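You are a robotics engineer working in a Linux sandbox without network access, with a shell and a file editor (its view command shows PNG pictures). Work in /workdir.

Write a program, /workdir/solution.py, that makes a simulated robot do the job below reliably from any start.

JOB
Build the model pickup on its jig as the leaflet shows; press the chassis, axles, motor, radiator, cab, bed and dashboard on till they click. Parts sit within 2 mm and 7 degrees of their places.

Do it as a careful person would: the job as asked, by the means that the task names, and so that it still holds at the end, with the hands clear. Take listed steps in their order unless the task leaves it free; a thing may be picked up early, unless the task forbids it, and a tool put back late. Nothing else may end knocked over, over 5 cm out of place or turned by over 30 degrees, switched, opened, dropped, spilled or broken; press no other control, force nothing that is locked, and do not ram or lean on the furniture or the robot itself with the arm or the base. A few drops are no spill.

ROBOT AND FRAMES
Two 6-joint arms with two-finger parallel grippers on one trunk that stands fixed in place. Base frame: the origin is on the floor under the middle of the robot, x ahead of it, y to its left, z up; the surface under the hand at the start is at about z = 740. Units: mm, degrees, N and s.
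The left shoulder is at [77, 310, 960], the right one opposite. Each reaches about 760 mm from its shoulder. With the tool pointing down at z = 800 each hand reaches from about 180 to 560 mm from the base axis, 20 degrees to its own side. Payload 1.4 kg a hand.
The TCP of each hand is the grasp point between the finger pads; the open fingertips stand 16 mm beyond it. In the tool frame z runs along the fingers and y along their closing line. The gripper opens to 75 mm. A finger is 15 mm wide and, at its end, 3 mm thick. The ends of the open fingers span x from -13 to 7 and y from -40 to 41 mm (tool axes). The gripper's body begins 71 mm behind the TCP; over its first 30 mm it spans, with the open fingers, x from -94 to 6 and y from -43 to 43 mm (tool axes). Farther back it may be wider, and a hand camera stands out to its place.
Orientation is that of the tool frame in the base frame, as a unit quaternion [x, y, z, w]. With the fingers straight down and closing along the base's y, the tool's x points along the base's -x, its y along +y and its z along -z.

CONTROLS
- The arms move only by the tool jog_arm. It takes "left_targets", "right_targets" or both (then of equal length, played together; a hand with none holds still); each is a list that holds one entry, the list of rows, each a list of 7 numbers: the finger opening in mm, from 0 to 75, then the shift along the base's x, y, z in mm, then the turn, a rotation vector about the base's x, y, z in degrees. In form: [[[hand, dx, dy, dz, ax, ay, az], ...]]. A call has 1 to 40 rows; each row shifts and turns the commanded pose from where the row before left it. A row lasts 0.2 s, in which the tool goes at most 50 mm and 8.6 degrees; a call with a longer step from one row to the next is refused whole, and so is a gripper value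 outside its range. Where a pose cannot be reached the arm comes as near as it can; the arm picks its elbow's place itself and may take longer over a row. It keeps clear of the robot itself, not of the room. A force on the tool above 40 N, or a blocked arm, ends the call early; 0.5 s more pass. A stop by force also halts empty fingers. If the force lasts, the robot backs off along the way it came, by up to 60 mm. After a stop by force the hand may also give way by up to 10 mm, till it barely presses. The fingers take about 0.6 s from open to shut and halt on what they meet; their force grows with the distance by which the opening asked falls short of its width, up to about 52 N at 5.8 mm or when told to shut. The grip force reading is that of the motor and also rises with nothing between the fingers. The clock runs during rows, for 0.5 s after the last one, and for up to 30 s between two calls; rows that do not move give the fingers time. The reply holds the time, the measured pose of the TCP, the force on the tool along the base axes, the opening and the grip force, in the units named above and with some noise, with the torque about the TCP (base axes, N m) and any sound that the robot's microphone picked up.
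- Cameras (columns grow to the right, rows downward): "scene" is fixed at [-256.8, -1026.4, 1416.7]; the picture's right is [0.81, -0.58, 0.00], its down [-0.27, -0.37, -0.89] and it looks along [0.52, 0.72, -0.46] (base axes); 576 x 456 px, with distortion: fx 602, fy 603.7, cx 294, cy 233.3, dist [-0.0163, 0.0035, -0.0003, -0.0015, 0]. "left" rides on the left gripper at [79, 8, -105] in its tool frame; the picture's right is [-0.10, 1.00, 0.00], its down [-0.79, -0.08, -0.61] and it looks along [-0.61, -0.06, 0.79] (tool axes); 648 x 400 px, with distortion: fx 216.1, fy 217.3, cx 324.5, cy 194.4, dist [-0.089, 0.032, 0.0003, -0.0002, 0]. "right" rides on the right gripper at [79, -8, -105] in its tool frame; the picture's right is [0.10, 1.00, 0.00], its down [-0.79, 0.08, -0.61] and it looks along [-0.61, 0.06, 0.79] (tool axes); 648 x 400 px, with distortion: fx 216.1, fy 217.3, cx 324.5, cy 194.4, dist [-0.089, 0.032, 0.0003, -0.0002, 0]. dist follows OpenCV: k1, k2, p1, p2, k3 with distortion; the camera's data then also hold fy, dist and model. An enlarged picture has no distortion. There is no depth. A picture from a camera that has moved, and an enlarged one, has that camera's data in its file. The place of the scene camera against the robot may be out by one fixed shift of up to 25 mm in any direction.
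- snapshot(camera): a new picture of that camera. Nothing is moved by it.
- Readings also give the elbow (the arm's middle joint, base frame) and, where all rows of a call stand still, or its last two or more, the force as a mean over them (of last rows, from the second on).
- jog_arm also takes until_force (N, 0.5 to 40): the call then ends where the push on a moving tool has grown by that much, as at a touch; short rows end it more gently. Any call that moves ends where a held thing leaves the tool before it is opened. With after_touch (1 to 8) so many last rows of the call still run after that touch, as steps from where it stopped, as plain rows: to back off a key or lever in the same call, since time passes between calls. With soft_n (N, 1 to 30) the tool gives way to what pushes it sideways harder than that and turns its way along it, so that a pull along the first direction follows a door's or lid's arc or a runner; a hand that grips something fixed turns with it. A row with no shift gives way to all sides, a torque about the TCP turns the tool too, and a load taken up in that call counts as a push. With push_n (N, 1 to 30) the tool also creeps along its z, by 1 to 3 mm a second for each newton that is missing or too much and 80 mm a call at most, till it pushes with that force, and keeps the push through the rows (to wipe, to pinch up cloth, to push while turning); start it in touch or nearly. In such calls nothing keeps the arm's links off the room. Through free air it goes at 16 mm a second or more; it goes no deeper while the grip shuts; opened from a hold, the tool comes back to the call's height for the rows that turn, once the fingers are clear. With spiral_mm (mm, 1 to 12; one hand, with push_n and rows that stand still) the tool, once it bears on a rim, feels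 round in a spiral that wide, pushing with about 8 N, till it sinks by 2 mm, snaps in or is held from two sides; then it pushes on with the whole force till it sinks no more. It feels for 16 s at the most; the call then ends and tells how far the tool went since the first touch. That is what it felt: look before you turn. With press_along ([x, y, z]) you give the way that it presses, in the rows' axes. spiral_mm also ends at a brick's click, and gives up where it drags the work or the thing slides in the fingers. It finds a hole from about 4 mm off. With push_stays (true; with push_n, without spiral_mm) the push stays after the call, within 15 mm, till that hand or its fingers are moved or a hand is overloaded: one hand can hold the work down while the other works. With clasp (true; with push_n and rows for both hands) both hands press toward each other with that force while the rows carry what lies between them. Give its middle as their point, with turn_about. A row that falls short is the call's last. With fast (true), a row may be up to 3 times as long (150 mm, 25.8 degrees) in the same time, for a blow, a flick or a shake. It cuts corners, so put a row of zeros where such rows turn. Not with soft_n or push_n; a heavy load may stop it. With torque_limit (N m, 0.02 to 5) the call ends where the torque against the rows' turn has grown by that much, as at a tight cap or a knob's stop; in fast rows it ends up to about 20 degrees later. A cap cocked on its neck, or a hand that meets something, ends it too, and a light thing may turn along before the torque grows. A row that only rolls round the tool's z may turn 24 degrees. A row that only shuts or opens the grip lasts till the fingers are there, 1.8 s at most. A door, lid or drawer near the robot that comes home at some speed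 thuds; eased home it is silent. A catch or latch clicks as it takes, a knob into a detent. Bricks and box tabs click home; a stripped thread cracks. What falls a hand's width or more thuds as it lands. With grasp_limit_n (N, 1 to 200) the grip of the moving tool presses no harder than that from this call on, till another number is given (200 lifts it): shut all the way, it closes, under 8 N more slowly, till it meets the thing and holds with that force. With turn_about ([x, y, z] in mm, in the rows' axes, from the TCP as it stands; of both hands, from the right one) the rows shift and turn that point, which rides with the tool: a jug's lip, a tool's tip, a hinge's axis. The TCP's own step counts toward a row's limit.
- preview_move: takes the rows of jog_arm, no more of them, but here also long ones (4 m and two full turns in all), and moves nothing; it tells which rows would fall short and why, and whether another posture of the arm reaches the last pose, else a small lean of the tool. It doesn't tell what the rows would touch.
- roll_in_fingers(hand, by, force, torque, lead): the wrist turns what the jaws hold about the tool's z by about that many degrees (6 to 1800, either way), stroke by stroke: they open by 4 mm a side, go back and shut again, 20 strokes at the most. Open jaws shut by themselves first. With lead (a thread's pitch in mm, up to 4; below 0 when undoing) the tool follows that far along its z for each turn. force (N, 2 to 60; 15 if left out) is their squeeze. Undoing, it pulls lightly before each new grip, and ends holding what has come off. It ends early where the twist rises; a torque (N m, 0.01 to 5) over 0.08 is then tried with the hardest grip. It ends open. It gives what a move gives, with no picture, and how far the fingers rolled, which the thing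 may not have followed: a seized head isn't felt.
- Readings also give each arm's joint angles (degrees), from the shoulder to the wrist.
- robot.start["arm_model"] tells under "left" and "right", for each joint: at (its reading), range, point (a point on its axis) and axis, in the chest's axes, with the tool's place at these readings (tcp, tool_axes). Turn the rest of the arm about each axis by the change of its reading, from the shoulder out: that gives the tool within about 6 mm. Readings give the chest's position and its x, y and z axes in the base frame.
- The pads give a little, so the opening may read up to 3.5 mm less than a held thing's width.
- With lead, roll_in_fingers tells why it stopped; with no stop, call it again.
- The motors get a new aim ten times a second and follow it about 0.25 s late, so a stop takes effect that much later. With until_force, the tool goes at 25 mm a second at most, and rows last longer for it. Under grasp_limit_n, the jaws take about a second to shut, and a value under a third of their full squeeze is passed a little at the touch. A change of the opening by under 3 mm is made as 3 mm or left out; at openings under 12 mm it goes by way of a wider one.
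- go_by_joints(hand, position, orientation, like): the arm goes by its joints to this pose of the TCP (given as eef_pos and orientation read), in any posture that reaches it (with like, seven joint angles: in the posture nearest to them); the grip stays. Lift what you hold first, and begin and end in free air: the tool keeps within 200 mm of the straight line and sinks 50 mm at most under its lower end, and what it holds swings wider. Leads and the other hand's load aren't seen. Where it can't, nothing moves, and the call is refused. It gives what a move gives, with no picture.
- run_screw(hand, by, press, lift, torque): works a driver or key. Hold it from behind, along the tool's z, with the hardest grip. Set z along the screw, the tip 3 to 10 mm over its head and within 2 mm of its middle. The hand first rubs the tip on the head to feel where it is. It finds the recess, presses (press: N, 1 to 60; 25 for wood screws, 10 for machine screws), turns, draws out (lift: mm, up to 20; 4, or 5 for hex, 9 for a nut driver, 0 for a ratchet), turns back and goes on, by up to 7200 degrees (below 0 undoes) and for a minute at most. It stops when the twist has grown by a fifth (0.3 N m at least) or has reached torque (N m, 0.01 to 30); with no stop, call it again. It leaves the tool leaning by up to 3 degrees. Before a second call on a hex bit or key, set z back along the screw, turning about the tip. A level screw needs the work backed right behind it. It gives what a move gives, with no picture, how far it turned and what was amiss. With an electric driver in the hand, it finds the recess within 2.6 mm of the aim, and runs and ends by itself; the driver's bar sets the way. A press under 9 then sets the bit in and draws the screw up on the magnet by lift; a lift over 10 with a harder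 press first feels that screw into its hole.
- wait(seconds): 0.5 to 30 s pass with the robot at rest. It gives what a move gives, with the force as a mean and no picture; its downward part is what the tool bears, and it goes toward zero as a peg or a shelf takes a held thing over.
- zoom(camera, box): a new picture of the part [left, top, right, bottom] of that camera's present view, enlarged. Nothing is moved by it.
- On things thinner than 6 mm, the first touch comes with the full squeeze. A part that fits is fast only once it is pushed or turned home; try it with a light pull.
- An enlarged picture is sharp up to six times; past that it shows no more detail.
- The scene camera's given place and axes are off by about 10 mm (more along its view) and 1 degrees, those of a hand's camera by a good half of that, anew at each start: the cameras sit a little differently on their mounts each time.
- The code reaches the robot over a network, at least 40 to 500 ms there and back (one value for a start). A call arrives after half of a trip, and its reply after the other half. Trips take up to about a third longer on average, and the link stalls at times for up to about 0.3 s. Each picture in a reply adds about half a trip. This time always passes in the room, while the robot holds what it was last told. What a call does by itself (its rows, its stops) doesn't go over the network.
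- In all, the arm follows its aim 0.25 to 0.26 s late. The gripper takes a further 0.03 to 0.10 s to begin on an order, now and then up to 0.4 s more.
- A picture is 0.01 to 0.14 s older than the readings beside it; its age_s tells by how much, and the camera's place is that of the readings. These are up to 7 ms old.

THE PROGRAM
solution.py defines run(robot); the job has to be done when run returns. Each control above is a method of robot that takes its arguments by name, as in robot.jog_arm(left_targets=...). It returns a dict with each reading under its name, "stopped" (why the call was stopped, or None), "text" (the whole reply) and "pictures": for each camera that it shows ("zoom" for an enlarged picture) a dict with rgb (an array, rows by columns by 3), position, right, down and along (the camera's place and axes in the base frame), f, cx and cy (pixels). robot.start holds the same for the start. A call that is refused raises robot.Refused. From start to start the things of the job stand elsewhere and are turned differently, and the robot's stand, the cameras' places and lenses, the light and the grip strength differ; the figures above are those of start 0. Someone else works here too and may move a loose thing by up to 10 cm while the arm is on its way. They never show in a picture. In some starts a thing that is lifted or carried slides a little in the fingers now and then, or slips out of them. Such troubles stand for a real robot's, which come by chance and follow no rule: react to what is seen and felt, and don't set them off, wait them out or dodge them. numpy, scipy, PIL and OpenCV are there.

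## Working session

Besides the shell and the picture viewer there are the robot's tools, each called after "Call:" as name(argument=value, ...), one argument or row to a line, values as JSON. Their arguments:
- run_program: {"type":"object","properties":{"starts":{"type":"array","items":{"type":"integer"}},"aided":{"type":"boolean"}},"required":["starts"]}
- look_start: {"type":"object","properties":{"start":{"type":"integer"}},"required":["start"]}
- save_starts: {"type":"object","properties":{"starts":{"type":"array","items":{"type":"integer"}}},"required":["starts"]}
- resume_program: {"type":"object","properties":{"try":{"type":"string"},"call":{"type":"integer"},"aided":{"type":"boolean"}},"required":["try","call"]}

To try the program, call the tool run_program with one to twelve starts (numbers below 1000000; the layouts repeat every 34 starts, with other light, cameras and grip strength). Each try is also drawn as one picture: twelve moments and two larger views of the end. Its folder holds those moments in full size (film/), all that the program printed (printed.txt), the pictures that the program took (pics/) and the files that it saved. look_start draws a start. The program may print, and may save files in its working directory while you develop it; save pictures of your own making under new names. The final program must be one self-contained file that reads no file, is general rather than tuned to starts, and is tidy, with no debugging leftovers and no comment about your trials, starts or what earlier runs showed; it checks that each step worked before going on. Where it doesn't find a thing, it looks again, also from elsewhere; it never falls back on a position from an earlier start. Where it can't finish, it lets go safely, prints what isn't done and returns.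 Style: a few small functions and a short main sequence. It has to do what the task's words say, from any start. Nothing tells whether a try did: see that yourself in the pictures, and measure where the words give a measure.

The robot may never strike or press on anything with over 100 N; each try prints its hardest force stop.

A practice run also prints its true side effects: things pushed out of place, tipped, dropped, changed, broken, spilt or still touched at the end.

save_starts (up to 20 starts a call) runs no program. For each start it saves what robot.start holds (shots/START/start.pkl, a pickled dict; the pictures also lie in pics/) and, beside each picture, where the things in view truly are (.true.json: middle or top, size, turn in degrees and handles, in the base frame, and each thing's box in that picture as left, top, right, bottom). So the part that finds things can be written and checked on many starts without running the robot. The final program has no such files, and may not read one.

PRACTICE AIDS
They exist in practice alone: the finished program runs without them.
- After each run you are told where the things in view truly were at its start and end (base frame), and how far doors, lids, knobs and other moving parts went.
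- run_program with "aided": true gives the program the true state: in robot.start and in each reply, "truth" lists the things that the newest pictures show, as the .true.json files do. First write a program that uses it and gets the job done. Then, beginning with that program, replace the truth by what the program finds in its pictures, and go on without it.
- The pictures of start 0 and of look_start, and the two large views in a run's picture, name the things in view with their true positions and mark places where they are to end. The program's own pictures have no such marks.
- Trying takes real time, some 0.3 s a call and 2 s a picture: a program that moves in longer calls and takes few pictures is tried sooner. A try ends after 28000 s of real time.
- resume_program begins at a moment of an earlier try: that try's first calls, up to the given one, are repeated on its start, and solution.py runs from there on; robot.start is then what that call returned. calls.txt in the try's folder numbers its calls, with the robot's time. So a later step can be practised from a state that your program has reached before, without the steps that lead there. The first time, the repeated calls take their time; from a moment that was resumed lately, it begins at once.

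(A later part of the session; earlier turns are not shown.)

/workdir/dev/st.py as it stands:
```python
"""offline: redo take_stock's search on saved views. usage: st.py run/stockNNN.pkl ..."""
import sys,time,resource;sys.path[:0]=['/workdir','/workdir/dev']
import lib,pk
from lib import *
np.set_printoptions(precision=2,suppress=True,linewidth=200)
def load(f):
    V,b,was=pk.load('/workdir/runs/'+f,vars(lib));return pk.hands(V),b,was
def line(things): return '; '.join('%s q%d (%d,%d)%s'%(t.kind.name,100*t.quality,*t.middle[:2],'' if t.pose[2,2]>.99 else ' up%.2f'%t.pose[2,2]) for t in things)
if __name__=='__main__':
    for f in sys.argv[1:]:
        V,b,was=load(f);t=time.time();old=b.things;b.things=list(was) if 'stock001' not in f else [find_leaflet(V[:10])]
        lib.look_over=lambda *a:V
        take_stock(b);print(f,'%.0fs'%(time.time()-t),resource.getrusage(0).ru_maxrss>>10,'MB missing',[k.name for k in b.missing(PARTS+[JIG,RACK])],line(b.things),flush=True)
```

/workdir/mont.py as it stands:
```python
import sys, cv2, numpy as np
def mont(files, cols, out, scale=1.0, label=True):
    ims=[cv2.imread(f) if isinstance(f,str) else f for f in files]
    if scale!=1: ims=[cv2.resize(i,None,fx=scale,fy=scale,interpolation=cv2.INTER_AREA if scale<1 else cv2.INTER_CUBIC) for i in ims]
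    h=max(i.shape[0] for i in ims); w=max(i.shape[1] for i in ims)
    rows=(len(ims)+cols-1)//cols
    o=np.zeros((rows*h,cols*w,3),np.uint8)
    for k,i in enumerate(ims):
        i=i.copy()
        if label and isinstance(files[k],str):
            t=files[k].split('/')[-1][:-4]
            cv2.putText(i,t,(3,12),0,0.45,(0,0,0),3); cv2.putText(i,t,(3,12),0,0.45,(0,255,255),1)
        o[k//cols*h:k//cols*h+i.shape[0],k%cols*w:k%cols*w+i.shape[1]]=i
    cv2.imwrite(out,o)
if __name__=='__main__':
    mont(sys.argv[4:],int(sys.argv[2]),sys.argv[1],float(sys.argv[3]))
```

```bash
cd /workdir; grep -h "straight" runs/045_*/log.txt | python -c "
import sys,re,numpy as np,collections
D=collections.defaultdict(list)
for l in sys.stdin:
    D[l.split()[1]].append([float(x) for x in re.findall(r'-?\d+\.\d',l)])
np.set_printoptions(precision=1,suppress=True)
for k,v in D.items(): print(k,len(v),'mean',np.mean(v,0),'p90',np.percentile(v,90,axis=0),'p10',np.percentile(v,10,axis=0),'max',np.max(v,0))
"; for s in 41 47 43 45 46; do echo == $s; sed -n '/^STEP 3/,/^STEP 7/p' runs/045_start$s/log.txt | grep "push \|plan wheel\|MISHAP\|height_in\| enter q\|inspect.*wheel.*47\.\|let_go" | head -34| sed 's/F[0-9]*:.* \(F[0-9]*:\S* F[0-9]*:\S* eased\)/\1/' | cut -c1-140; done | head -120
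```

```text
pick 88 mean [ 2.4 -5.6  2.5 -4.1] p90 [ 3.4 -2.8  3.7 -2. ] p10 [ 1.3 -8.6  1.1 -5.9] max [ 4.5 -0.9  5.7  0.1]
let_go 88 mean [ 1.9 -3.6  2.7 -4.3] p90 [ 3.1 -0.7  4.1 -2.2] p10 [ 0.6 -6.6  1.4 -6.1] max [ 4.5  0.7  5.5 -0.6]
enter 6 mean [ 1.2 -4.   3.7 -0.2] p90 [ 2.1 -2.2  7.   9.2] p10 [ 0.2 -5.7  1.6 -6.1] max [ 3.  -1.1 10.  20. ]
set_down 38 mean [ 0.9 -1.1  2.7 -2.9] p90 [ 2.   0.3  4.1 -0.1] p10 [ 0.1 -2.   1.2 -5.5] max [3.4 1.2 5.2 1.1]
press_home 6 mean [ 2.2 -1.1  3.9 -1.3] p90 [ 3.4  0.3  5.8 -0.1] p10 [ 0.6 -2.8  1.9 -2.4] max [3.7 1.  6.  0.3]
== 41
  plan wheel left w46.0 o[14, 14] 0/10>0/10 last m41,18 0.8s
    push enter 426 F4:-0.2/11(0.6,0.9) F0:3.7/-1(0.2,0.6) eased 3.7
    fit 27 enter q0.81 [-4.1  0.4  0.3  0.   0.9 -0.2] 
      straight let_go across 2.2 along -3.1 (plain 4.6 -3.7)
    fit 29 height_in q0.82 [-4.   0.6  0.2 -0.1 -0.1 -0.2] 
  MISHAP 458 the arm has no free way ['press_home', 'travel']
    fit 32 height_in q0.78 [-3.5  0.3  0.1  0.1  0.  -0.3] 
  inspect 33 wheel True q0.77 [169.9  98.6  47.3] up1.00 ASKEW [-3.6  0.5 -0.1 -0.8 -0.3 -0.6] 3 views 12s 
    push press_home 499 F4:-2.1/1(0.9,-0.3) F0:0.2/-2(2.8,-4.6) eased 0.2
    fit 35 height_in q0.86 [-0.5  0.3 -0.3  0.3  1.2 -1.1] 
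  plan wheel left w46.0 o[14, 14] 0/30>9/33 last m61,38 0.5s
    push enter 563 F4:-0.9/5(-1.1,-1.2) F0:1.2/-0(-0.8,0.2) eased 1.2
    fit 41 enter q0.88 [ 1.9 -0.2  0.5  0.1  0.2  0. ] 
      straight let_go across 3.2 along -0.8 (plain 4.0 -1.3)
    fit 43 height_in q0.90 [ 2.1 -0.1 -0.3 -0.2  0.2  0.1] 
  MISHAP 595 no finger gets at it ['press_home', 'plan_press']
    fit 46 height_in q0.85 [ 2.1 -0.1 -0.2  0.1  0.2  0.2] 
  inspect 47 wheel True q0.83 [259.4  98.2  47. ] up1.00 ASKEW [ 2.1 -0.2 -0.4 -1.4  0.3  0.1] 3 views 17s 
  MISHAP 627 no finger gets at it ['press_home', 'plan_press']
    fit 49 height_in q0.85 [ 2.1 -0.1 -0.2  0.1  0.2  0.1] 
  MISHAP 659 no finger gets at it ['press_home', 'plan_press']
    fit 52 height_in q0.85 [ 2.1 -0.1 -0.2  0.1  0.1  0.1] 
  MISHAP 691 no finger gets at it ['press_home', 'plan_press']
== 47
  plan wheel left w46.0 o[14, 14] 0/10>0/10 last m47,38 0.7s
    push enter 386 F4:-0.2/16(0.6,0.6) F0:1.8/1(0.2,0.2) eased 1.8
    fit 25 enter q0.82 [-1.8  0.   0.3  0.1  0.5 -0.5] 
      straight let_go across 2.2 along -5.9 (plain 2.5 -4.2)
    fit 27 height_in q0.83 [-1.8  0.3  0.2  0.2 -0.1 -0.4] 
  inspect 28 wheel True q0.83 [172.   98.2  47.2] up1.00 ASKEW [-1.4  0.  -0.2 -0.1 -0.2 -0.6] 3 views 14s 
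  plan wheel left w46.0 o[14, 14] 0/20>6/25 last m50,35 0.6s
    push enter 454 F4:-1.9/9(0.0,-0.4) F0:-0.5/-5(-0.1,0.3) eased -0.5
    fit 34 enter q0.88 [-0.   0.2  0.7  0.  -0.   0.3] 
      straight let_go across 3.1 along -0.7 (plain 1.2 -3.0)
    fit 36 height_in q0.87 [ 0.   0.3  0.5 -0.3 -0.   0.2] 
  plan wheel left w46.0 o[14, 14] 0/20>5/25 last m56,26 0.3s
    push enter 502 F4:-0.4/6(0.5,0.9) F0:0.4/2(0.1,-0.3) eased 0.4
    fit 42 enter q0.89 [-0.6  0.2 -0.2  0.2  0.3 -0.3] 
      straight let_go across 1.1 along -5.1 (plain 0.3 -2.9)
    fit 44 height_in q0.86 [-0.5  0.2 -0.  -0.2  0.1 -0.2] 
  plan wheel left w46.0 o[14, 8] -1/30>16/41 last m52,30 0.8s
    push enter 556 F4:0.0/3(1.6,3.2) F0:0.5/-4(1.6,3.1) eased 0.5
    fit 50 enter q0.86 [ 1.8 -1.  -0.8 -0.2 -1.3 -2.4] UNSURE
      straight let_go across 1.4 along -3.2 (plain 2.0 -4.4)
    fit 52 height_in q0.88 [ 2.9 -0.2 -0.4 -0.   0.1 -0.8] 
  inspect 53 wheel True q0.80 [260.7 -87.6  47.2] up1.00 ASKEW [ 2.9 -0.3 -0.3  0.7  0.4 -0.6] 3 views 9s 
  MISHAP 574 no finger gets at it ['press_home', 'plan_press']
    fit 55 height_in q0.86 [ 2.7 -0.   0.1 -0.4  0.2 -0.7] 
  inspect 56 wheel True q0.73 [260.7 -87.6  47.1] up1.00 ASKEW [ 3.  -0.2 -0.4  0.9  0.5 -0.9] 3 views 9s 
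  MISHAP 586 no finger gets at it ['press_home', 'plan_press']
    fit 58 height_in q0.77 [ 2.7 -0.2 -0.3  0.1  0.3 -0.4] 
  inspect 59 wheel True q0.71 [260.5 -87.7  47.1] up1.00 ASKEW [ 3.  -0.2 -0.4  1.9  0.5 -1. ] 3 views 11s 
  MISHAP 600 no finger gets at it ['press_home', 'plan_press']
    fit 61 height_in q0.86 [ 2.8  0.   0.1 -0.4  0.2 -0.7] 
  inspect 62 wheel True q0.72 [260.6 -87.7  47.1] up1.00 ASKEW [ 3.  -0.1 -0.4  0.5  0.6 -1. ] 3 views 8s 
  MISHAP 612 no finger gets at it ['press_home', 'plan_press']
== 43
  plan wheel left w46.0 o[14, 14] -1/1>0/0 last m45,29 0.8s
    push enter 322 F4:-0.4/7(-0.1,0.4) F0:0.5/-1(-0.4,0.5) eased 0.5
    fit 25 enter q0.78 [-0.8  0.   0.4 -0.1  0.4 -0.4] 
      straight let_go across 1.3 along -7.9 (plain 1.8 -4.4)
    fit 27 height_in q0.77 [-0.6 -0.   0.2  0.4 -0.1 -0.3] 
  plan wheel left w46.0 o[14, 14] 0/10>3/18 last m54,40 0.9s
    push enter 372 F4:-2.5/-0(1.0,-0.1) F0:-0.4/3(0.2,0.7) eased -0.4
    fit 33 enter q0.86 [-0.3  0.5  0.6  0.2  0.4  0.4] 
      straight let_go across 2.3 along 0.4 (plain 1.9 -2.0)
    fit 35 height_in q0.82 [-0.2  0.4  0.  -0.1  0.2  0.8] 
  plan wheel left w46.0 o[14, 14] 0/20>6/25 last m35,23 1.1s
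    push enter 421 F4:-0.6/2(-0.0,0.4) F0:0.8/6(-0.1,-0.8) eased 0.8
    fit 41 enter q0.83 [-0.6  0.  -0.2  0.   0.1 -0.3] 
      straight let_go across 1.6 along -4.8 (plain 3.3 -2.9)
    fit 43 height_in q0.83 [-0.6  0.  -0.  -0.2 -0.1  0. ] 
  plan wheel left w46.0 o[14, 14] 0/20>10/36 last m63,22 0.8s
    push enter 479 F4:-2.0/6(-0.1,0.1) F0:-0.7/8(-0.1,0.6) eased -0.7
    fit 49 enter q0.84 [ 0.5  0.1  0.3 -0.2  0.3 -0. ] 
      straight let_go across 4.5 along 0.6 (plain 2.5 -1.0)
    fit 51 height_in q0.86 [ 0.5 -0.1 -0.6 -0.   0.2  0.1] 
  inspect 152 wheel True q0.73 [172.7  98.3  47. ] up1.00 ASKEW [-0.2  0.4 -0.4  2.3 -0.   0.2] 3 views 20s 
  inspect 153 wheel True q0.69 [257.4  98.6  47.3] up1.00 ASKEW [ 0.5  0.2 -0.2 -1.7  0.1 -0.2] 3 views 17s 
  inspect 154 wheel True q0.82 [173.7 -87.9  47.1] up1.00 ASKEW [-0.2  0.2 -0.3 -1.2  0.1 -0.1] 3 views 10s 
  inspect 155 wheel True q0.76 [258.2 -87.6  47.1] up1.00 ASKEW [ 0.3  0.1 -0.4 -2.3  0.4 -0.3] 3 views 15s 
    fit 158 height_in q0.70 [-0.2 -0.  -0.1 -0.   0.3  0.1] 
    fit 160 height_in q0.69 [-0.2  0.3  0.7 -0.2 -0.2  0.5] 
    fit 162 height_in q0.68 [-0.5  0.3  0.7  0.  -0.1  0.3] 
    fit 164 height_in q0.76 [-0.4  0.4  0.4  0.4 -0.8  0.2] 
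== 45
  plan wheel left w46.0 o[14, 14] 0/0>0/0 last m41,35 0.7s
    push enter 426 F4:-0.7/7(-0.1,0.6) F0:0.3/2(-0.2,-0.2) eased 0.3
    fit 29 enter q0.82 [-0.7 -0.2  0.4 -0.2  0.1 -0.1] 
      straight let_go across 2.1 along -4.9 (plain 1.2 -5.8)
    fit 31 height_in q0.82 [-0.5  0.1  0.1  0.2 -0.2 -0.1] 
  plan wheel left w46.0 o[14, 14] 0/10>0/10 last m51,36 0.4s
    push enter 480 F4:-2.8/7(0.8,0.6) F0:-0.6/-1(0.6,0.3) eased -0.6
    fit 37 enter q0.86 [0.1 0.4 0.3 0.1 0.5 0.4] 
      straight let_go across 2.5 along -2.0 (plain 3.9 -7.3)
    fit 39 height_in q0.84 [0.1 0.1 0.  0.4 0.2 0. ] 
  plan wheel left w46.0 o[14, 14] 0/0>0/15 last m48,24 0.7s
    push enter 532 F4:-0.7/6(0.9,0.6) F0:1.2/7(1.6,0.1) eased 1.2
    fit 45 enter q0.85 [-1.8  0.5  0.3  0.3  0.2 -0.3] 
      straight let_go across 2.2 along -0.3 (plain 4.0 -4.2)
    fit 47 height_in q0.82 [-1.6  0.3  0.  -0.1 -0.1 -0.4] 
  inspect 48 wheel True q0.85 [172.2 -87.6  47.2] up1.00 ASKEW [-1.4 -0.1 -0.3 -2.1  0.  -0.4] 3 views 9s 
    push press_home 564 F4:-1.4/4(-0.2,-1.3) F0:0.3/7(2.7,-4.9) eased 0.3
    fit 50 height_in q0.83 [-0.7 -0.3 -0.2 -0.1  1.6 -0.7] 
  plan wheel left w46.0 o[14, 14] 0/31>9/33 last m67,44 0.8s
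    push enter 633 F4:-1.3/4(-0.7,-0.5) F0:-0.3/-2(-0.2,0.2) eased -0.3
    fit 56 enter q0.88 [ 0.3  0.1  0.4 -0.   0.4  0.2] 
      straight let_go across 2.5 along -0.8 (plain 3.1 -4.8)
    fit 58 height_in q0.90 [ 0.2  0.1 -0.2  0.2  0.3  0.3] 
  inspect 156 wheel True q0.77 [172.2  98.6  47.4] up1.00 ASKEW [-1.   0.6 -0.1 -1.6 -0.3  0.7] 3 views 14s 
    fit 158 height_in q0.75 [ 0.4  0.1 -0.2  0.1  0.1 -0.1] 
  inspect 159 wheel True q0.86 [172.5 -87.6  47.4] up1.00 ASKEW [-1.2  0.2 -0.1  1.5  0.1  0. ] 3 views 15s 
    fit 161 height_in q0.90 [ 1.   0.1 -0.3 -0.1  0.4 -0.2] 
    fit 163 height_in q0.77 [-0.  -0.2 -0.5 -0.5  0.3  0.5] 
    fit 165 height_in qnan [-0.  -0.3 -0.1 -0.4 -0.7 -0.3] 
    fit 168 height_in q0.61 [-0.1 -0.4  0.5  3.5  0.6  1. ] 
    fit 170 height_in q0.82 [ 0.2 -0.5  0.3 -0.3 -0.   0.3] 
    fit 172 height_in q0.76 [ 0.2 -0.2 -0.3 -0.4 -0.3  0.2] 
== 46
```

```bash
cd /workdir && export OMP_NUM_THREADS=1 OPENBLAS_NUM_THREADS=1; cut -c1-200 runs/045_start50/log.txt | head -24; grep -n "def chassis_shape" -A12 src/04_parts.py; cat dev/pall.py dev/near.py | head -60; ls runs/045_start50/*.pkl
```

```text
  bearings 10 views; leaflet (array([331.3,   0.3,  -0.1]), array([-0. , -0.1, -0.1]), np.float64(0.9))
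  stock 1 take_stock 160s missing [] clutter 9093 jig q77 (215,0); rack q66 (215,299); chassis q73 (13,25); axle q75 (255,175); axle q78 (255,227); wheel q69 (284,301); wheel q71 (238,301); wheel q75 
    likeliest 4 q0.74 (215,0,19) up1.00 | q0.74 (215,0,19) up1.00 | q0.69 (215,0,18) up1.00 | q0.69 (215,0,18) up1.00
  inspect 1 jig True q0.74 [215.3   0.5  19. ] up1.00  [-0.2  0.5 -0.2  0.2  0.  -0.1] 4 views 31s 
jig [215.3   0.5   0. ] [ 0. -0. 90.]
  inspect 2 motor True q0.64 [144.4 144.3  19. ] up1.00  [ 0.1  0.4  0.2  0.1  0.3 -0.2] 2 views 11s 
  aside motor left w41.6 29/0>-30/0 [120. 195.]
    fit 3 pick q0.66 [-0.4  0.3  0.3  0.2  0.2  0.3] 
    creep pick 1 [ 1.3 -0.4  0.6] True
    creep pick 1 [ 0.5 -0.4 -0.8] True
    creep pick 2 [-0.1 -0.5 -0.2] True
    fit 4 see_load q0.62 [-0.5  0.4 -0.1  0.2  0.1  0. ] 
      straight pick across 2.8 along -4.9 (plain 2.4 -3.4)
    picked 183 gap 40.9 held [-0.2  0.6 -0.3 -0.2 -0.1 -0. ]
    fit 5 see_load q0.68 [-0.1  0.1  0.  -0.1 -0.3 -0. ] 
      straight set_down across 1.9 along -2.0 (plain 1.1 -2.0)
    creep set_down 1 [-1.4  0.6  0.1] True
      straight set_down across 0.1 along -1.9 (plain 2.0 -3.9)
      straight let_go across 0.1 along -5.1 (plain 2.3 -2.2)
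  inspect 6 radiator True q0.63 [277.6  47.9   7. ] up0.00  [-0.4  0.1  0.1  1.4  0.4  0.2] 2 views 12s 
  aside radiator left w35.6 8/10>-60/9 [114.7 -16.7]
    fit 7 pick q0.68 [ 0.3  0.1 -0.1 -0.5  0.6  0.3] 
    creep pick 1 [-1.  -0.8 -0.7] True
    creep pick 2 [ 0.4  0.4 -0.6] True
11:def chassis_shape():
12-    bars = [(-93.8, -81), (-63.2, -28.4), (2, 13.7), (29.4, 65), (74.4, 103.8)]
13-    studs = [(x, side * y, 2.4) for x, y in ((117, 12), (-117, 12), (98.1, 16), (-88, 16)) for side in (1, -1)]
14-    keys = [(81.1, 10, 2.9), (81.1, -10, 2), (59, 0, 2.9), (35, 0, 2), (7.9, 0, 2.9), (-34.1, 0, 2), (-56.5, 0, 2.9), (-102, 0, 2)]
15-    return Shape(prism(rounded((-123, -97.8), (-21.8, 21.8), (3, 0)), 2, (0, 10), BLACK),
16-                 prism(rounded((110.3, 123), (-21.8, 21.8), (0, 3)), 2, (0, 10), BLACK),
17-                 *(box((-97.8, 110.3), ys, (0, 10), BLACK) for ys in ((-21.8, -14.2), (14.2, 21.8))),
18-                 *(box(xs, (-14.2, 14.2), (0, 10), BLACK) for xs in bars), pegs(10, BLACK, *studs, *keys),
19-                 prism([(88, 8), (88, -8), (103.7, 0)], 2, (10, 10.15), WHITE))
20-
21-
22-def axle_shape():
23-    return Shape(box((-5.9, 5.9), (-33.7, 33.7), (0, 9.8), GREY),
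"""plans for all kinds in all rests: pall.py RUN/sNNNN [kind..]"""
import sys,glob;sys.path[:0]=['/workdir','/workdir/dev']
from st import *
b,slots,*_=pk.load('runs/%s.pkl'%sys.argv[1],vars(lib));b.things=[t for t in b.things if t.kind not in PARTS];b.failed_moves=[];b.slots=slots
old=lib.checked_route;L={}
def cr(*a): L['r']=old(*a);return L['r']
lib.checked_route=cr
def d(T): return '%d'%round(np.degrees(np.arctan2(-T[2,0],-T[2,2])))+('s%d'%np.degrees(np.arcsin(T[2,1])) if abs(T[2,1])>.15 else '')
done=set()
for s in slots:
    k=s.kind
    if k not in done and (len(sys.argv)<3 or k.name in sys.argv[2:]):
        done.add(k);out=[];t=time.time()
        for rest,st in k.rests:
            p=Thing(k,spin(2,40,(60,-150,0))@rest);m=plan(b,p,s);c,R=L['r']
            out.append('%s st%d: '%(str(rest[2,:3].round(1)+0).replace(' ',''),st)+('NONE' if m is None else '%d '%c+','.join('w%d %s>%s'%(x[0].widths[x[3]],d(x[0].tools[x[1],x[3]]),d(y[0].tools[y[1],y[3]])) for x,y in zip(R[::2],R[1::2]))))
        print(k.name,'%.0fs'%(time.time()-t),' | '.join(out),flush=True)
    b.things.append(Thing(k,s.place,1,True))
import sys,glob,json;sys.path[:0]=['/workdir','/workdir/dev']
from lib import *
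def truth(s):
    T={}
    for f in glob.glob('shots/%d/**/*.true.json'%s,recursive=True):
        for t in json.load(open(f))['things']: T[(t['name'],tuple(t['centre']))]=t
    return list(T.values())
if __name__=='__main__':
  for s in range(20):
    T=truth(s);jig=[t for t in T if 'jig' in t['name']]
    if not jig: print(s,'no jig');continue
    j=jig[0];out=[]
    best=None
    J=Thing(JIG,spin(2,j['yaw']+180,(*j['centre'][:2],0)))
    ghosts=[Thing(sl.kind,sl.place) for sl in leaflet_steps(J)]
    for t in T:
        if any(w in t['name'] for w in('jig','mat','leaflet','rack','wheel','table')): continue
        sx,sy,_=t['size'];P=apply(spin(2,t['yaw'],(*t['centre'][:2],0)),np.array([(a*sx/2,b*sy/2,0) for a in np.linspace(-1,1,5) for b in np.linspace(-1,1,5)]))
        d=room_from(ghosts,P).min()
        if d<35: out.append('%s %d'%(t['name'].split()[-1],d))
        if t['tilt']>4: out.append('[%s tilt%d z%d]'%(t['name'].split()[-1],t['tilt'],t['foot_top_z'][0]))
    print(s,len(T),'jig yaw',j['yaw'],'; '.join(out))
runs/045_start50/bearings.pkl
runs/045_start50/s0232.pkl
runs/045_start50/s0244.pkl
runs/045_start50/s0250.pkl
runs/045_start50/s0266.pkl
runs/045_start50/stock001.pkl
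```

```bash
cd /workdir && python mont.py /tmp/m1.jpg 2 0.8 $(ls runs/045_start50/o/*inspect_chassis*.jpg | head -2) && ls runs/045_start50/film | head -20
```

```text
00_0s.png
01_31s.png
02_49s.png
03_79s.png
04_105s.png
05_128s.png
06_159s.png
07_191s.png
08_269s.png
09_347s.png
10_424s.png
11_536s.png
```

View /tmp/m1.jpg

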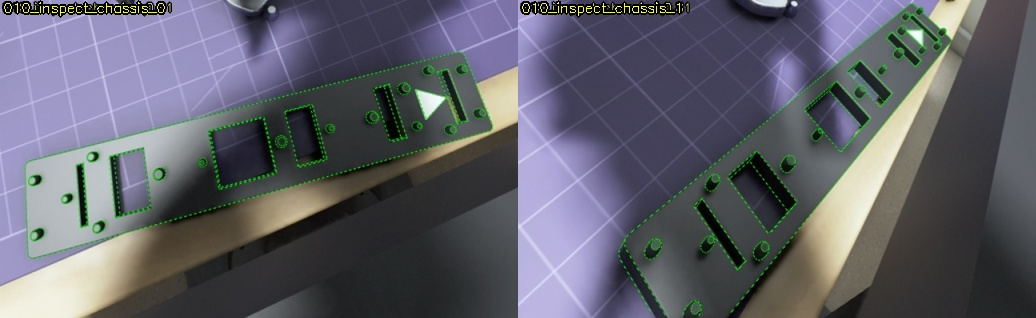

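```bash
cd /workdir && wc -l src/*.py
```

```text
   127 src/01_geometry.py
   173 src/02_views.py
   192 src/03_shapes.py
   124 src/04_parts.py
   287 src/05_arm.py
   132 src/06_fitting.py
   115 src/07_kinds.py
   238 src/08_bench.py
   283 src/09_finding.py
    92 src/09b_tumbled.py
    73 src/10_survey.py
   239 src/11_planning.py
   452 src/12_handling.py
  2527 total
```

```bash
cd /workdir && cat src/12_handling.py
```

```text
# ---------------------------------------------------------------- looking closely

def close_up(arm, view, shape, frame):
    """An enlarged picture of a shape, from where the view was just taken."""
    return arm.enlarge(view, view.pixels(apply(frame, shape.outline + 8 * unit(shape.outline - shape.middle))))


def look_closely(bench, thing, count, known=()):
    """Wide and enlarged pictures of a thing from so many new sides, taken by the nearer arm if it can."""
    wide, close = [], []
    for arm in sorted(bench.arms, key=lambda arm: norm(apply(arm.calibration.base, shoulder(arm.side)) - thing.middle)):
        for distance in (140, 200):
            tools = bench.vantages(arm, [thing.middle], distance + thing.kind.shape.radius) if len(wide) < count else ()
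            for _ in range(count - len(wide) if len(tools) else 0):
                view = bench.go_and_look(arm, tools, thing.samples, [*known, *wide], bench.around(thing))
                if view:
                    wide.append(view)
                    close.append(close_up(arm, view, thing.kind.shape, thing.pose))
    return wide, close


def likeliest(bench, thing, guesses, views, count):
    """The fits of a thing near the guesses, best first. Those that would float or lie inside of others come to nothing."""
    found, points = [examine(thing.kind, guess, views, bench.around(thing), count) for guess in guesses], bench.points(thing)
    for one in found:
        sunk = max((np.mean(other.kind.shape.depth(apply(inv(other.pose), one.inner[::5]), 1) < 0) for other in bench.beside(thing)), default=0)
        one.quality -= (sunk > 0.1 or drop_of(one, points) > 6) + 0.04 * askew(one.kind, one.pose)
    return sorted(found, key=lambda one: -one.evidence)


def inspect(bench, thing, count=2):
    """Makes sure how a thing lies, also if it has shifted or tumbled; tells whether it is there."""
    kind = thing.kind
    for _ in range(3):
        (wide, close), middle, reach = look_closely(bench, thing, count), thing.middle[:2].round(), 50 + round(kind.shape.radius)
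        space = Space(wide + close, middle - reach, middle + reach)
        wanted = space.unexplained(bench.beside(thing)) & (norm(space.places - middle, axis=-1) < 40)
        guesses = [thing.pose] + [guess for _, guess in space.guesses(kind, wanted, 3)]
        guesses += [stepped(kind.shape, guess, np.r_[0, 0, 0, 180 * Z]) for guess in guesses if kind is not WHEEL]
        found = likeliest(bench, thing, guesses, wide + close, count)
        if wide and kind.grips and (found[0].quality < GOOD or any(move.part.kind is kind for move in bench.failed_moves[-1:])):
            wide, close = (some + more for some, more in zip((wide, close), look_closely(bench, thing, 2, wide)))
            guesses = distinct(kind, [one.pose for one in found])[:4]
            guesses += tumbled_guesses(kind, wide, thing.middle, bench.beside(thing), guesses)
            found = likeliest(bench, thing, guesses, wide + close, 4)
        if found[0].quality < FAIR:
            return False
        shift, thing.pose, thing.quality = norm(found[0].middle - thing.middle), found[0].pose, found[0].quality
        if shift < 8:
            return True
    return False


def check_suspects(bench, kind):
    """While a part of a kind is missing, looks closely at the best suspects."""
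    for suspect in [suspect for suspect in bench.suspects if suspect.kind is kind][:3]:
        if kind in bench.missing(PARTS):
            bench.suspects.remove(suspect)
            bench.add([suspect] if inspect(bench, suspect) else [])


def locate(bench, kind, near):
    """The thing of a kind, not yet built in, that lies nearest to a place. It has just been seen closely."""
    surveyed = False
    for _ in range(4):
        check_suspects(bench, kind)
        things = [thing for thing in bench.all_of(kind) if not thing.built_in]
        if things:
            thing = min(things, key=lambda thing: norm(thing.middle - near))
            if inspect(bench, thing, 2 if thing.loose else 4):
                return thing
            bench.things.remove(thing)
            look_around(bench, thing.middle)
        elif not surveyed:
            take_stock(bench)
            surveyed = True
    raise Mishap(f"no {kind.name} is to be seen")


def in_axes(frame, *sigmas):
    """A doubt given along a frame's axes, in those of the world."""
    axes = np.kron(np.eye(2), frame[:3, :3])
    return axes @ doubt(*sigmas) @ axes.T


def fit_here(bench, arm, view, thing, spread):
    """Fits a thing to an enlargement of the view just taken; gives its pose and the share of its edges found."""
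    close = close_up(arm, view, thing.kind.shape, thing.pose)
    return fit(thing.kind.shape, thing.pose, [close], spread, bench.around(thing))[::2]


def see_load(bench, arm, view, sigmas, slip):
    """Finds the load in the fingers, with doubts along the tool's axes. Its pose there is taken over if it
    has changed by more than the slip, in mm or in two degrees."""
    load, shape = arm.load, arm.load.kind.shape
    load.pose = arm.tool @ arm.held
    views = [close_up(arm, view, shape, load.pose)]
    frame, _, support = fit(shape, load.pose, views, in_axes(arm.tool, *sigmas), bench.around(load))
    if support < 0.5:
        wider, _, wider_support = fit(shape, load.pose, views, in_axes(arm.tool, 4, 0.5, 4, 1, 10, 1), bench.around(load))
        frame, support = (wider, wider_support) if wider_support > support + 0.08 else (frame, support)
    if support < POOR:
        raise Mishap("it has shifted in the fingers")
    step = step_to(load.pose @ pose(shape.middle), frame @ pose(shape.middle))
    if max(norm(step[:3]), norm(step[3:]) / 2) > slip:
        arm.hold(load, inv(arm.tool) @ frame)


def fit_truck(bench, guess, views, reach):
    """Fits the jig with all that is on it, flat on the mat; gives its pose and the share of its edges found."""
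    truck = bench.truck
    group = Group([(thing.kind.shape, inv(truck[0].pose) @ thing.pose) for thing in truck])
    return fit(group, guess, views, doubt(reach, reach, 0.05, 0.02, 0.02, reach / 2), bench.around(*truck))[::2]


def see_truck(bench, arm, view, slot):
    """Makes sure that the jig still stands where it stood, or follows it if it has slid a little.
    The chassis hides too much of the bare jig for that."""
    if slot.kind is CHASSIS:
        return
    close = arm.enlarge(view, view.pixels(apply(slot.place, 60 * np.array([X, Y, -X, -Y]))))
    frame, support = fit_truck(bench, slot.jig.pose, [close], 2)
    if support < POOR:
        bench.truck_lost = True
        raise Mishap("the jig has moved")
    trust = 0 if np.isnan(support) else 1 if norm(step_to(slot.place, frame @ slot.on_jig)[:3]) > 1 else 0.5
    bench.move_truck(moved(slot.jig.pose, trust * step_to(slot.jig.pose, frame)))


def find_truck(bench):
    """Finds the jig anew, with the parts on it."""
    jig = bench.truck[0]
    low, high = jig.middle[:2].round() - 220, jig.middle[:2].round() + 220
    views = look_over(bench, low, high, 3, ())
    space = Space(views, low, high)
    guesses = [jig.pose] + [guess @ flip for _, guess in space.guesses(JIG, space.seen, 3) for flip in TWO_WAYS]
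    fits = [fit_truck(bench, guess, best_views(views, Thing(JIG, guess).samples, 4), 4) for guess in guesses]
    frame, support = max(fits, key=lambda found: np.nan_to_num(found[1]))
    if not support > FAIR:
        raise Mishap("the jig is not to be seen")
    bench.move_truck(frame)
    bench.move_truck(fit_truck(bench, jig.pose, look_closely(bench, jig, 4)[1], 1)[0])
    bench.truck_lost = False


# ---------------------------------------------------------------- handling parts

SLIDING = 1.5, 0.2, 1.5, 0.3, 3, 0.3


def let_go(arm, opening):
    """Opens the fingers and draws them back."""
    if arm.load:
        arm.release()
    arm.grip(opening)
    arm.straight(arm.tool @ pose(-STAND_OFF * Z), stride=10)


def pick(bench, move):
    """Takes a part up."""
    arm, part = move.arm, move.part
    part.pose, arm.opening = move.source, move.openings[0]
    bench.travel(arm, part.pose @ move.grip @ pose(-STAND_OFF * Z))
    frame, support = fit_here(bench, arm, arm.look(), part, doubt(1, 1, 0.3, 0.5, 0.5, 1))
    if support < POOR or norm(frame[:3, 3] - part.pose[:3, 3]) > 3:
        raise Mishap("it is no longer where it was")
    part.pose, tool = frame, frame @ move.grip
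    try:
        for short, across, along in ((STAND_OFF - 7, 2, 3), (6, 2, 3), (0, 1, 1.2)):
            if not arm.creep(tool @ pose(-short * Z), -tool[:3, 2], across, along):
                raise Mishap("the fingers met something")
        arm.grip(0)
        if abs(arm.gap - move.width + 1) > 3:
            raise Mishap("the fingers did not close on it as they should")
        arm.hold(part, moved(pose(), step_to(pose(), inv(arm.tool) @ tool) * (1, 0, 1, 0, 1, 0)) @ inv(move.grip))
        see_load(bench, arm, arm.look(), (0.4, 0.8, 0.4, 0.7, 0.7, 1), 0)
    except Mishap:
        let_go(arm, move.openings[0])
        raise
    arm.straight(moved(arm.tool, LIFT * Z))


def set_down(bench, arm, tool, opening):
    """Leaves the load on the mat, with the tool in about a pose."""
    part = arm.load
    bench.travel(arm, moved(tool, LIFT * Z))
    try:
        see_load(bench, arm, arm.look(), SLIDING, 1.5)
    except Mishap:
        tool = moved(tool, 5 * Z)
    else:
        tool = moved(tool, -min(room_below(part.kind.shape.outline, tool @ arm.held), room_below(hand_shape(opening).outline, tool) - 1) * Z)
    arm.straight(moved(tool, 5 * Z), stride=8, rest=2)
    arm.creep(tool, Z, 2, 1.2)
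    arm.straight(moved(arm.tool, -2 * Z))
    let_go(arm, opening)
    part.pose = settled(part.kind, part.pose)


class Push:
    """A push against a slot's way, from the tool's present pose. It is to bring a point that rides with the tool to a goal."""

    def __init__(self, arm, slot, rider, goal):
        self.arm, self.slot, self.rider, self.goal = arm, slot, rider, goal
        self.lead, self.clicks, self.force, self.stopped = arm.lead, arm.clicks, 0, False
        self.end = moved(arm.tool, -self.height * slot.way)

    @property
    def off(self):
        return apply(self.arm.tool, self.rider) - self.goal

    @property
    def height(self):
        """How far there is to go; the readings tell less by what the links bend."""
        return self.off @ self.slot.way + FLEX * self.force

    def aim(self, height, force=0, stride=8, sway=(0 * Z,)):
        """Aims so that the tool, held up at a height, pushes with a force, while it sways through some offsets."""
        postures = self.arm.joints(moved(self.end, (height - FLEX * force) * self.slot.way + np.array(sway))) + self.lead
        self.stopped = not self.arm.through([self.arm.pushing(q, -force * self.slot.way, self.goal) for q in postures], stride=stride)
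        self.force = 0 if self.stopped else force
        self.slot.clicked |= self.slot.clicks and self.arm.clicks > self.clicks

    def seek(self, tips):
        """Rubs a part over the tips of its pegs, steering it toward them; tells whether it slid on."""
        way, force = self.slot.way, self.slot.forces[0]
        circle = self.slot.around(np.arange(9) * 60) * np.c_[[0.5, 1, 1, 1, 1, 1, 1, 0.5, 0]]
        self.aim(tips - 1.5, stride=2)
        self.aim(tips - 1.5, force, stride=4)
        for radius in (3, 4) if way[2] > 0.5 else (2.5, 3, 3.5, 4, 4.5):
            if tips - 2.7 < self.height < tips + 3:
                self.end = moved(self.end, -0.8 * (self.off - way * (self.off @ way)))
                self.aim(tips - 1.5, force, 6, radius * circle)
        return self.height <= tips - 2.7

    def press(self):
        """Pushes harder step by step, till the part clicks or has gone as far as it can."""
        for force in self.slot.forces[1:]:
            if not self.slot.clicked and not self.stopped and norm(self.arm.force) < 35 and self.height > -3:
                self.aim(min(self.height, 3), force)

    def ease(self):
        """Takes the push off, leaving the part where it is."""
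        self.aim(self.height + 1 + 3 * self.slot.way[2], stride=15)


def proud(slot, frame):
    """How far a part in a pose stands out of a slot; not a number if it is not on its pegs at all."""
    step = min(step_to(slot.place @ slot.kind.turns, frame), key=lambda step: norm(step[3:]))
    height, tilt = step[:3] @ slot.way, norm(np.cross(step[3:], slot.way) if slot.kind is WHEEL else step[3:])
    return height if height < slot.depth - 2 and norm(np.cross(step[:3], slot.way)) < 2.5 and tilt < 10 else np.nan


def seen_proud(bench, arm, view, slot, part, if_hidden):
    """The same for the part that should be in a slot, as seen in the view just taken."""
    part.pose = slot.place
    frame, support = fit_here(bench, arm, view, part, doubt(*(0.6 + 2 * abs(slot.way)), 1.5, 1.5, 1.5))
    return if_hidden if np.isnan(support) else proud(slot, frame) if support > FAIR else np.nan


def enter(bench, arm, slot, target):
    """Brings the load from before its slot onto the pegs and presses it home; tells whether it is heard or seen to be on."""
    def tool_at(height):
        return moved(target, height * slot.way) @ inv(arm.held)

    arm.through([arm.exact_joints(tool_at(height)) for height in (LIFT + 3, LIFT - 5)], stride=4)
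    arm.creep(tool_at(LIFT - 8), slot.way, 1, 2)
    arm.look()
    entered = arm.creep(tool_at(slot.depth + 2), slot.way, 0.55, 2)
    if entered:
        push = Push(arm, slot, arm.held[:3, 3], target[:3, 3])
        entered = push.seek(slot.depth)
        if entered:
            push.press()
        push.ease()
    if slot.clicked or entered and np.isfinite(seen_proud(bench, arm, arm.look(), slot, arm.load, 0)):
        return True
    arm.straight(tool_at(LIFT), stride=8)
    return False


def mount(bench, slot, move):
    """Puts the load into its slot."""
    arm, turned = move.arm, inv(slot.place) @ move.target
    bench.travel(arm, moved(move.target, LIFT * slot.way) @ inv(arm.held))
    for k, offset in enumerate(np.c_[[0, 0, 1, 1, 1.5, 1.5, 2, 2]] * slot.around(np.arange(8) * 140)):
        view = arm.look()
        see_load(bench, arm, view, SLIDING, 0 if k else 1.5)
        see_truck(bench, arm, view, slot)
        slid = step_to(pose(), arm.held @ move.grip)
        if norm(slid[:3]) > 5 or norm(slid[3:]) > 10:
            raise Mishap("it has slid in the fingers")
        if enter(bench, arm, slot, moved(slot.place @ turned, offset)):
            let_go(arm, move.openings[1])
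            slot.part = move.part
            return
    bench.truck_lost = True
    raise Mishap("it does not go onto its pegs")


def press_home(bench, slot):
    """Presses the part in a slot with the shut fingertips."""
    arm, tool = plan_press(bench, slot)
    if abs(arm.tool[2, 3] - tool[2, 3]) < 60:
        bench.travel(arm, moved(arm.tool, 30 * Z))
    arm.opening = 0
    bench.travel(arm, moved(tool, 25 * slot.way))
    arm.look()
    arm.straight(moved(tool, 12 * slot.way), stride=8)
    arm.creep(moved(tool, 7 * slot.way), slot.way, 1.5, 2)
    spot = apply(slot.place, slot.spot)
    push = Push(arm, slot, apply(inv(tool), spot), spot)
    push.aim(-1, stride=3)
    push.press()
    push.ease()
    slot.presses += 1
    arm.straight(moved(tool, 25 * slot.way), stride=10)


def height_in(bench, slot):
    """How far the part in a slot stands proud. If it is out of the slot, it counts as loose again."""
    part = slot.part
    arm = min(bench.arms, key=lambda arm: norm(arm.tool[:3, 3] - part.middle))
    if norm(arm.tool[:3, 3] - part.middle) < 120:
        view = arm.look()
        see_truck(bench, arm, view, slot)
        height = seen_proud(bench, arm, view, slot, part, np.nan)
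        if abs(height) < 1.3:
            return height
    if not inspect(bench, part, 3) or np.isnan(proud(slot, part.pose)):
        slot.part, part.built_in = None, False
        raise Mishap("it is not in its place")
    height, part.pose = proud(slot, part.pose), slot.place
    return height


# ---------------------------------------------------------------- the job

def put_back(bench, move):
    """Leaves the load of a failed move on the mat; if there is no way there, on whatever lies below it."""
    arm = move.arm
    try:
        set_down(bench, arm, plan_put_back(bench, move), move.openings[0])
    except Mishap:
        if arm.load:
            arm.load.pose = arm.tool @ arm.held
            arm.straight(moved(arm.tool, -drop_of(arm.load, bench.points(arm.load)) * Z), stride=5)
            let_go(arm, move.openings[0])


def carry(bench, move, slot=None):
    """Makes a move, into the slot if one is given. If it fails, the part is put back, or expected below where it was lost."""
    try:
        pick(bench, move)
        if slot:
            mount(bench, slot, move)
        else:
            set_down(bench, move.arm, move.target @ move.grip, move.openings[1])
    except Mishap:
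        bench.failed_moves.append(move)
        if move.arm.load:
            put_back(bench, move)
        move.part.pose = moved(move.part.pose, -drop_of(move.part, bench.points(move.part)) * Z)
        raise


def set_aside(bench, part):
    """Moves a loose part to a free spot; tells whether there was a way to."""
    move = inspect(bench, part) and plan_aside(bench, part)
    if move:
        carry(bench, move)
    return bool(move)


def clear_site(bench):
    """Sets aside the parts that the truck would shut in before it is their turn."""
    for part in [thing for thing in bench.things if thing.loose]:
        earlier = bench.model[:[slot.kind for slot in bench.slots].index(part.kind)]
        if room_from(earlier, apply(part.pose, part.kind.shape.outline)).min() < 18:
            attempt(set_aside, bench, part, [])


def make_room(bench, part, slot):
    """Sets aside a loose part that stands in the way of another, or of its slot."""
    def distance(other):
        return min(room_from([other], thing.samples).min() for thing in (part, Thing(part.kind, slot.place)))

    near = sorted((other for other in bench.things if other.loose and other is not part and distance(other) < 130), key=distance)
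    needed = next((near[:k + 1] for k in range(len(near)) if plan(bench, part, slot, near[:k + 1])), [])
    if not any(set_aside(bench, other) for other in reversed(needed)):
        raise Mishap("the fingers find no way to take it")


def advance(bench, slot):
    """Does the next thing that it takes to fill a slot; tells whether its part is home."""
    if bench.truck_lost:
        find_truck(bench)
    elif slot.part is None:
        part = locate(bench, slot.kind, slot.place[:3, 3])
        move = plan(bench, part, slot)
        if move:
            carry(bench, move, slot if move.last else None)
        else:
            make_room(bench, part, slot)
    else:
        slot.part.pose = slot.place
        slot.part.built_in = slot.clicked or height_in(bench, slot) < 1.4 + 0.4 * slot.presses and (not slot.clicks or slot.presses >= 3)
        if slot.part.built_in:
            return True
        press_home(bench, slot)
    return False


def attempt(step, bench, subject, mishaps):
    """Takes a step with a part or a slot; a mishap is told of and added to the list."""
    try:
        return step(bench, subject)
    except Mishap as mishap:
        print(f"{subject.kind.name}: {mishap}")
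        mishaps.append(str(mishap))


def fill(bench, slot):
    """Gets a part home in a slot, coping with what goes wrong unless it does so again and again; tells whether it is home."""
    mishaps = []
    return any(attempt(advance, bench, slot, mishaps) for _ in range(20) if max(map(mishaps.count, mishaps), default=0) < 4)


def build(bench):
    """Builds the pickup; gives the slots that are not filled."""
    take_stock(bench, get_bearings(bench))
    jig = locate(bench, JIG, 0)
    jig.pose = settled(JIG, jig.pose)
    bench.slots = leaflet_steps(jig)
    clear_site(bench)
    for k, slot in enumerate(bench.slots):
        if not fill(bench, slot):
            return bench.slots[k:]
    return [slot for slot in bench.slots if not fill(bench, slot)]


def run(robot):
    bench = Bench([Arm(robot, "right"), Arm(robot, "left")])
    try:
        undone = ", ".join(slot.kind.name for slot in build(bench))
        print(f"Not built in: {undone}." if undone else "The pickup is built.")
        for arm in bench.arms:
            bench.park(arm)
    except (Mishap, robot.Refused) as mishap:
        print(f"The pickup is not built: {mishap}.")
```

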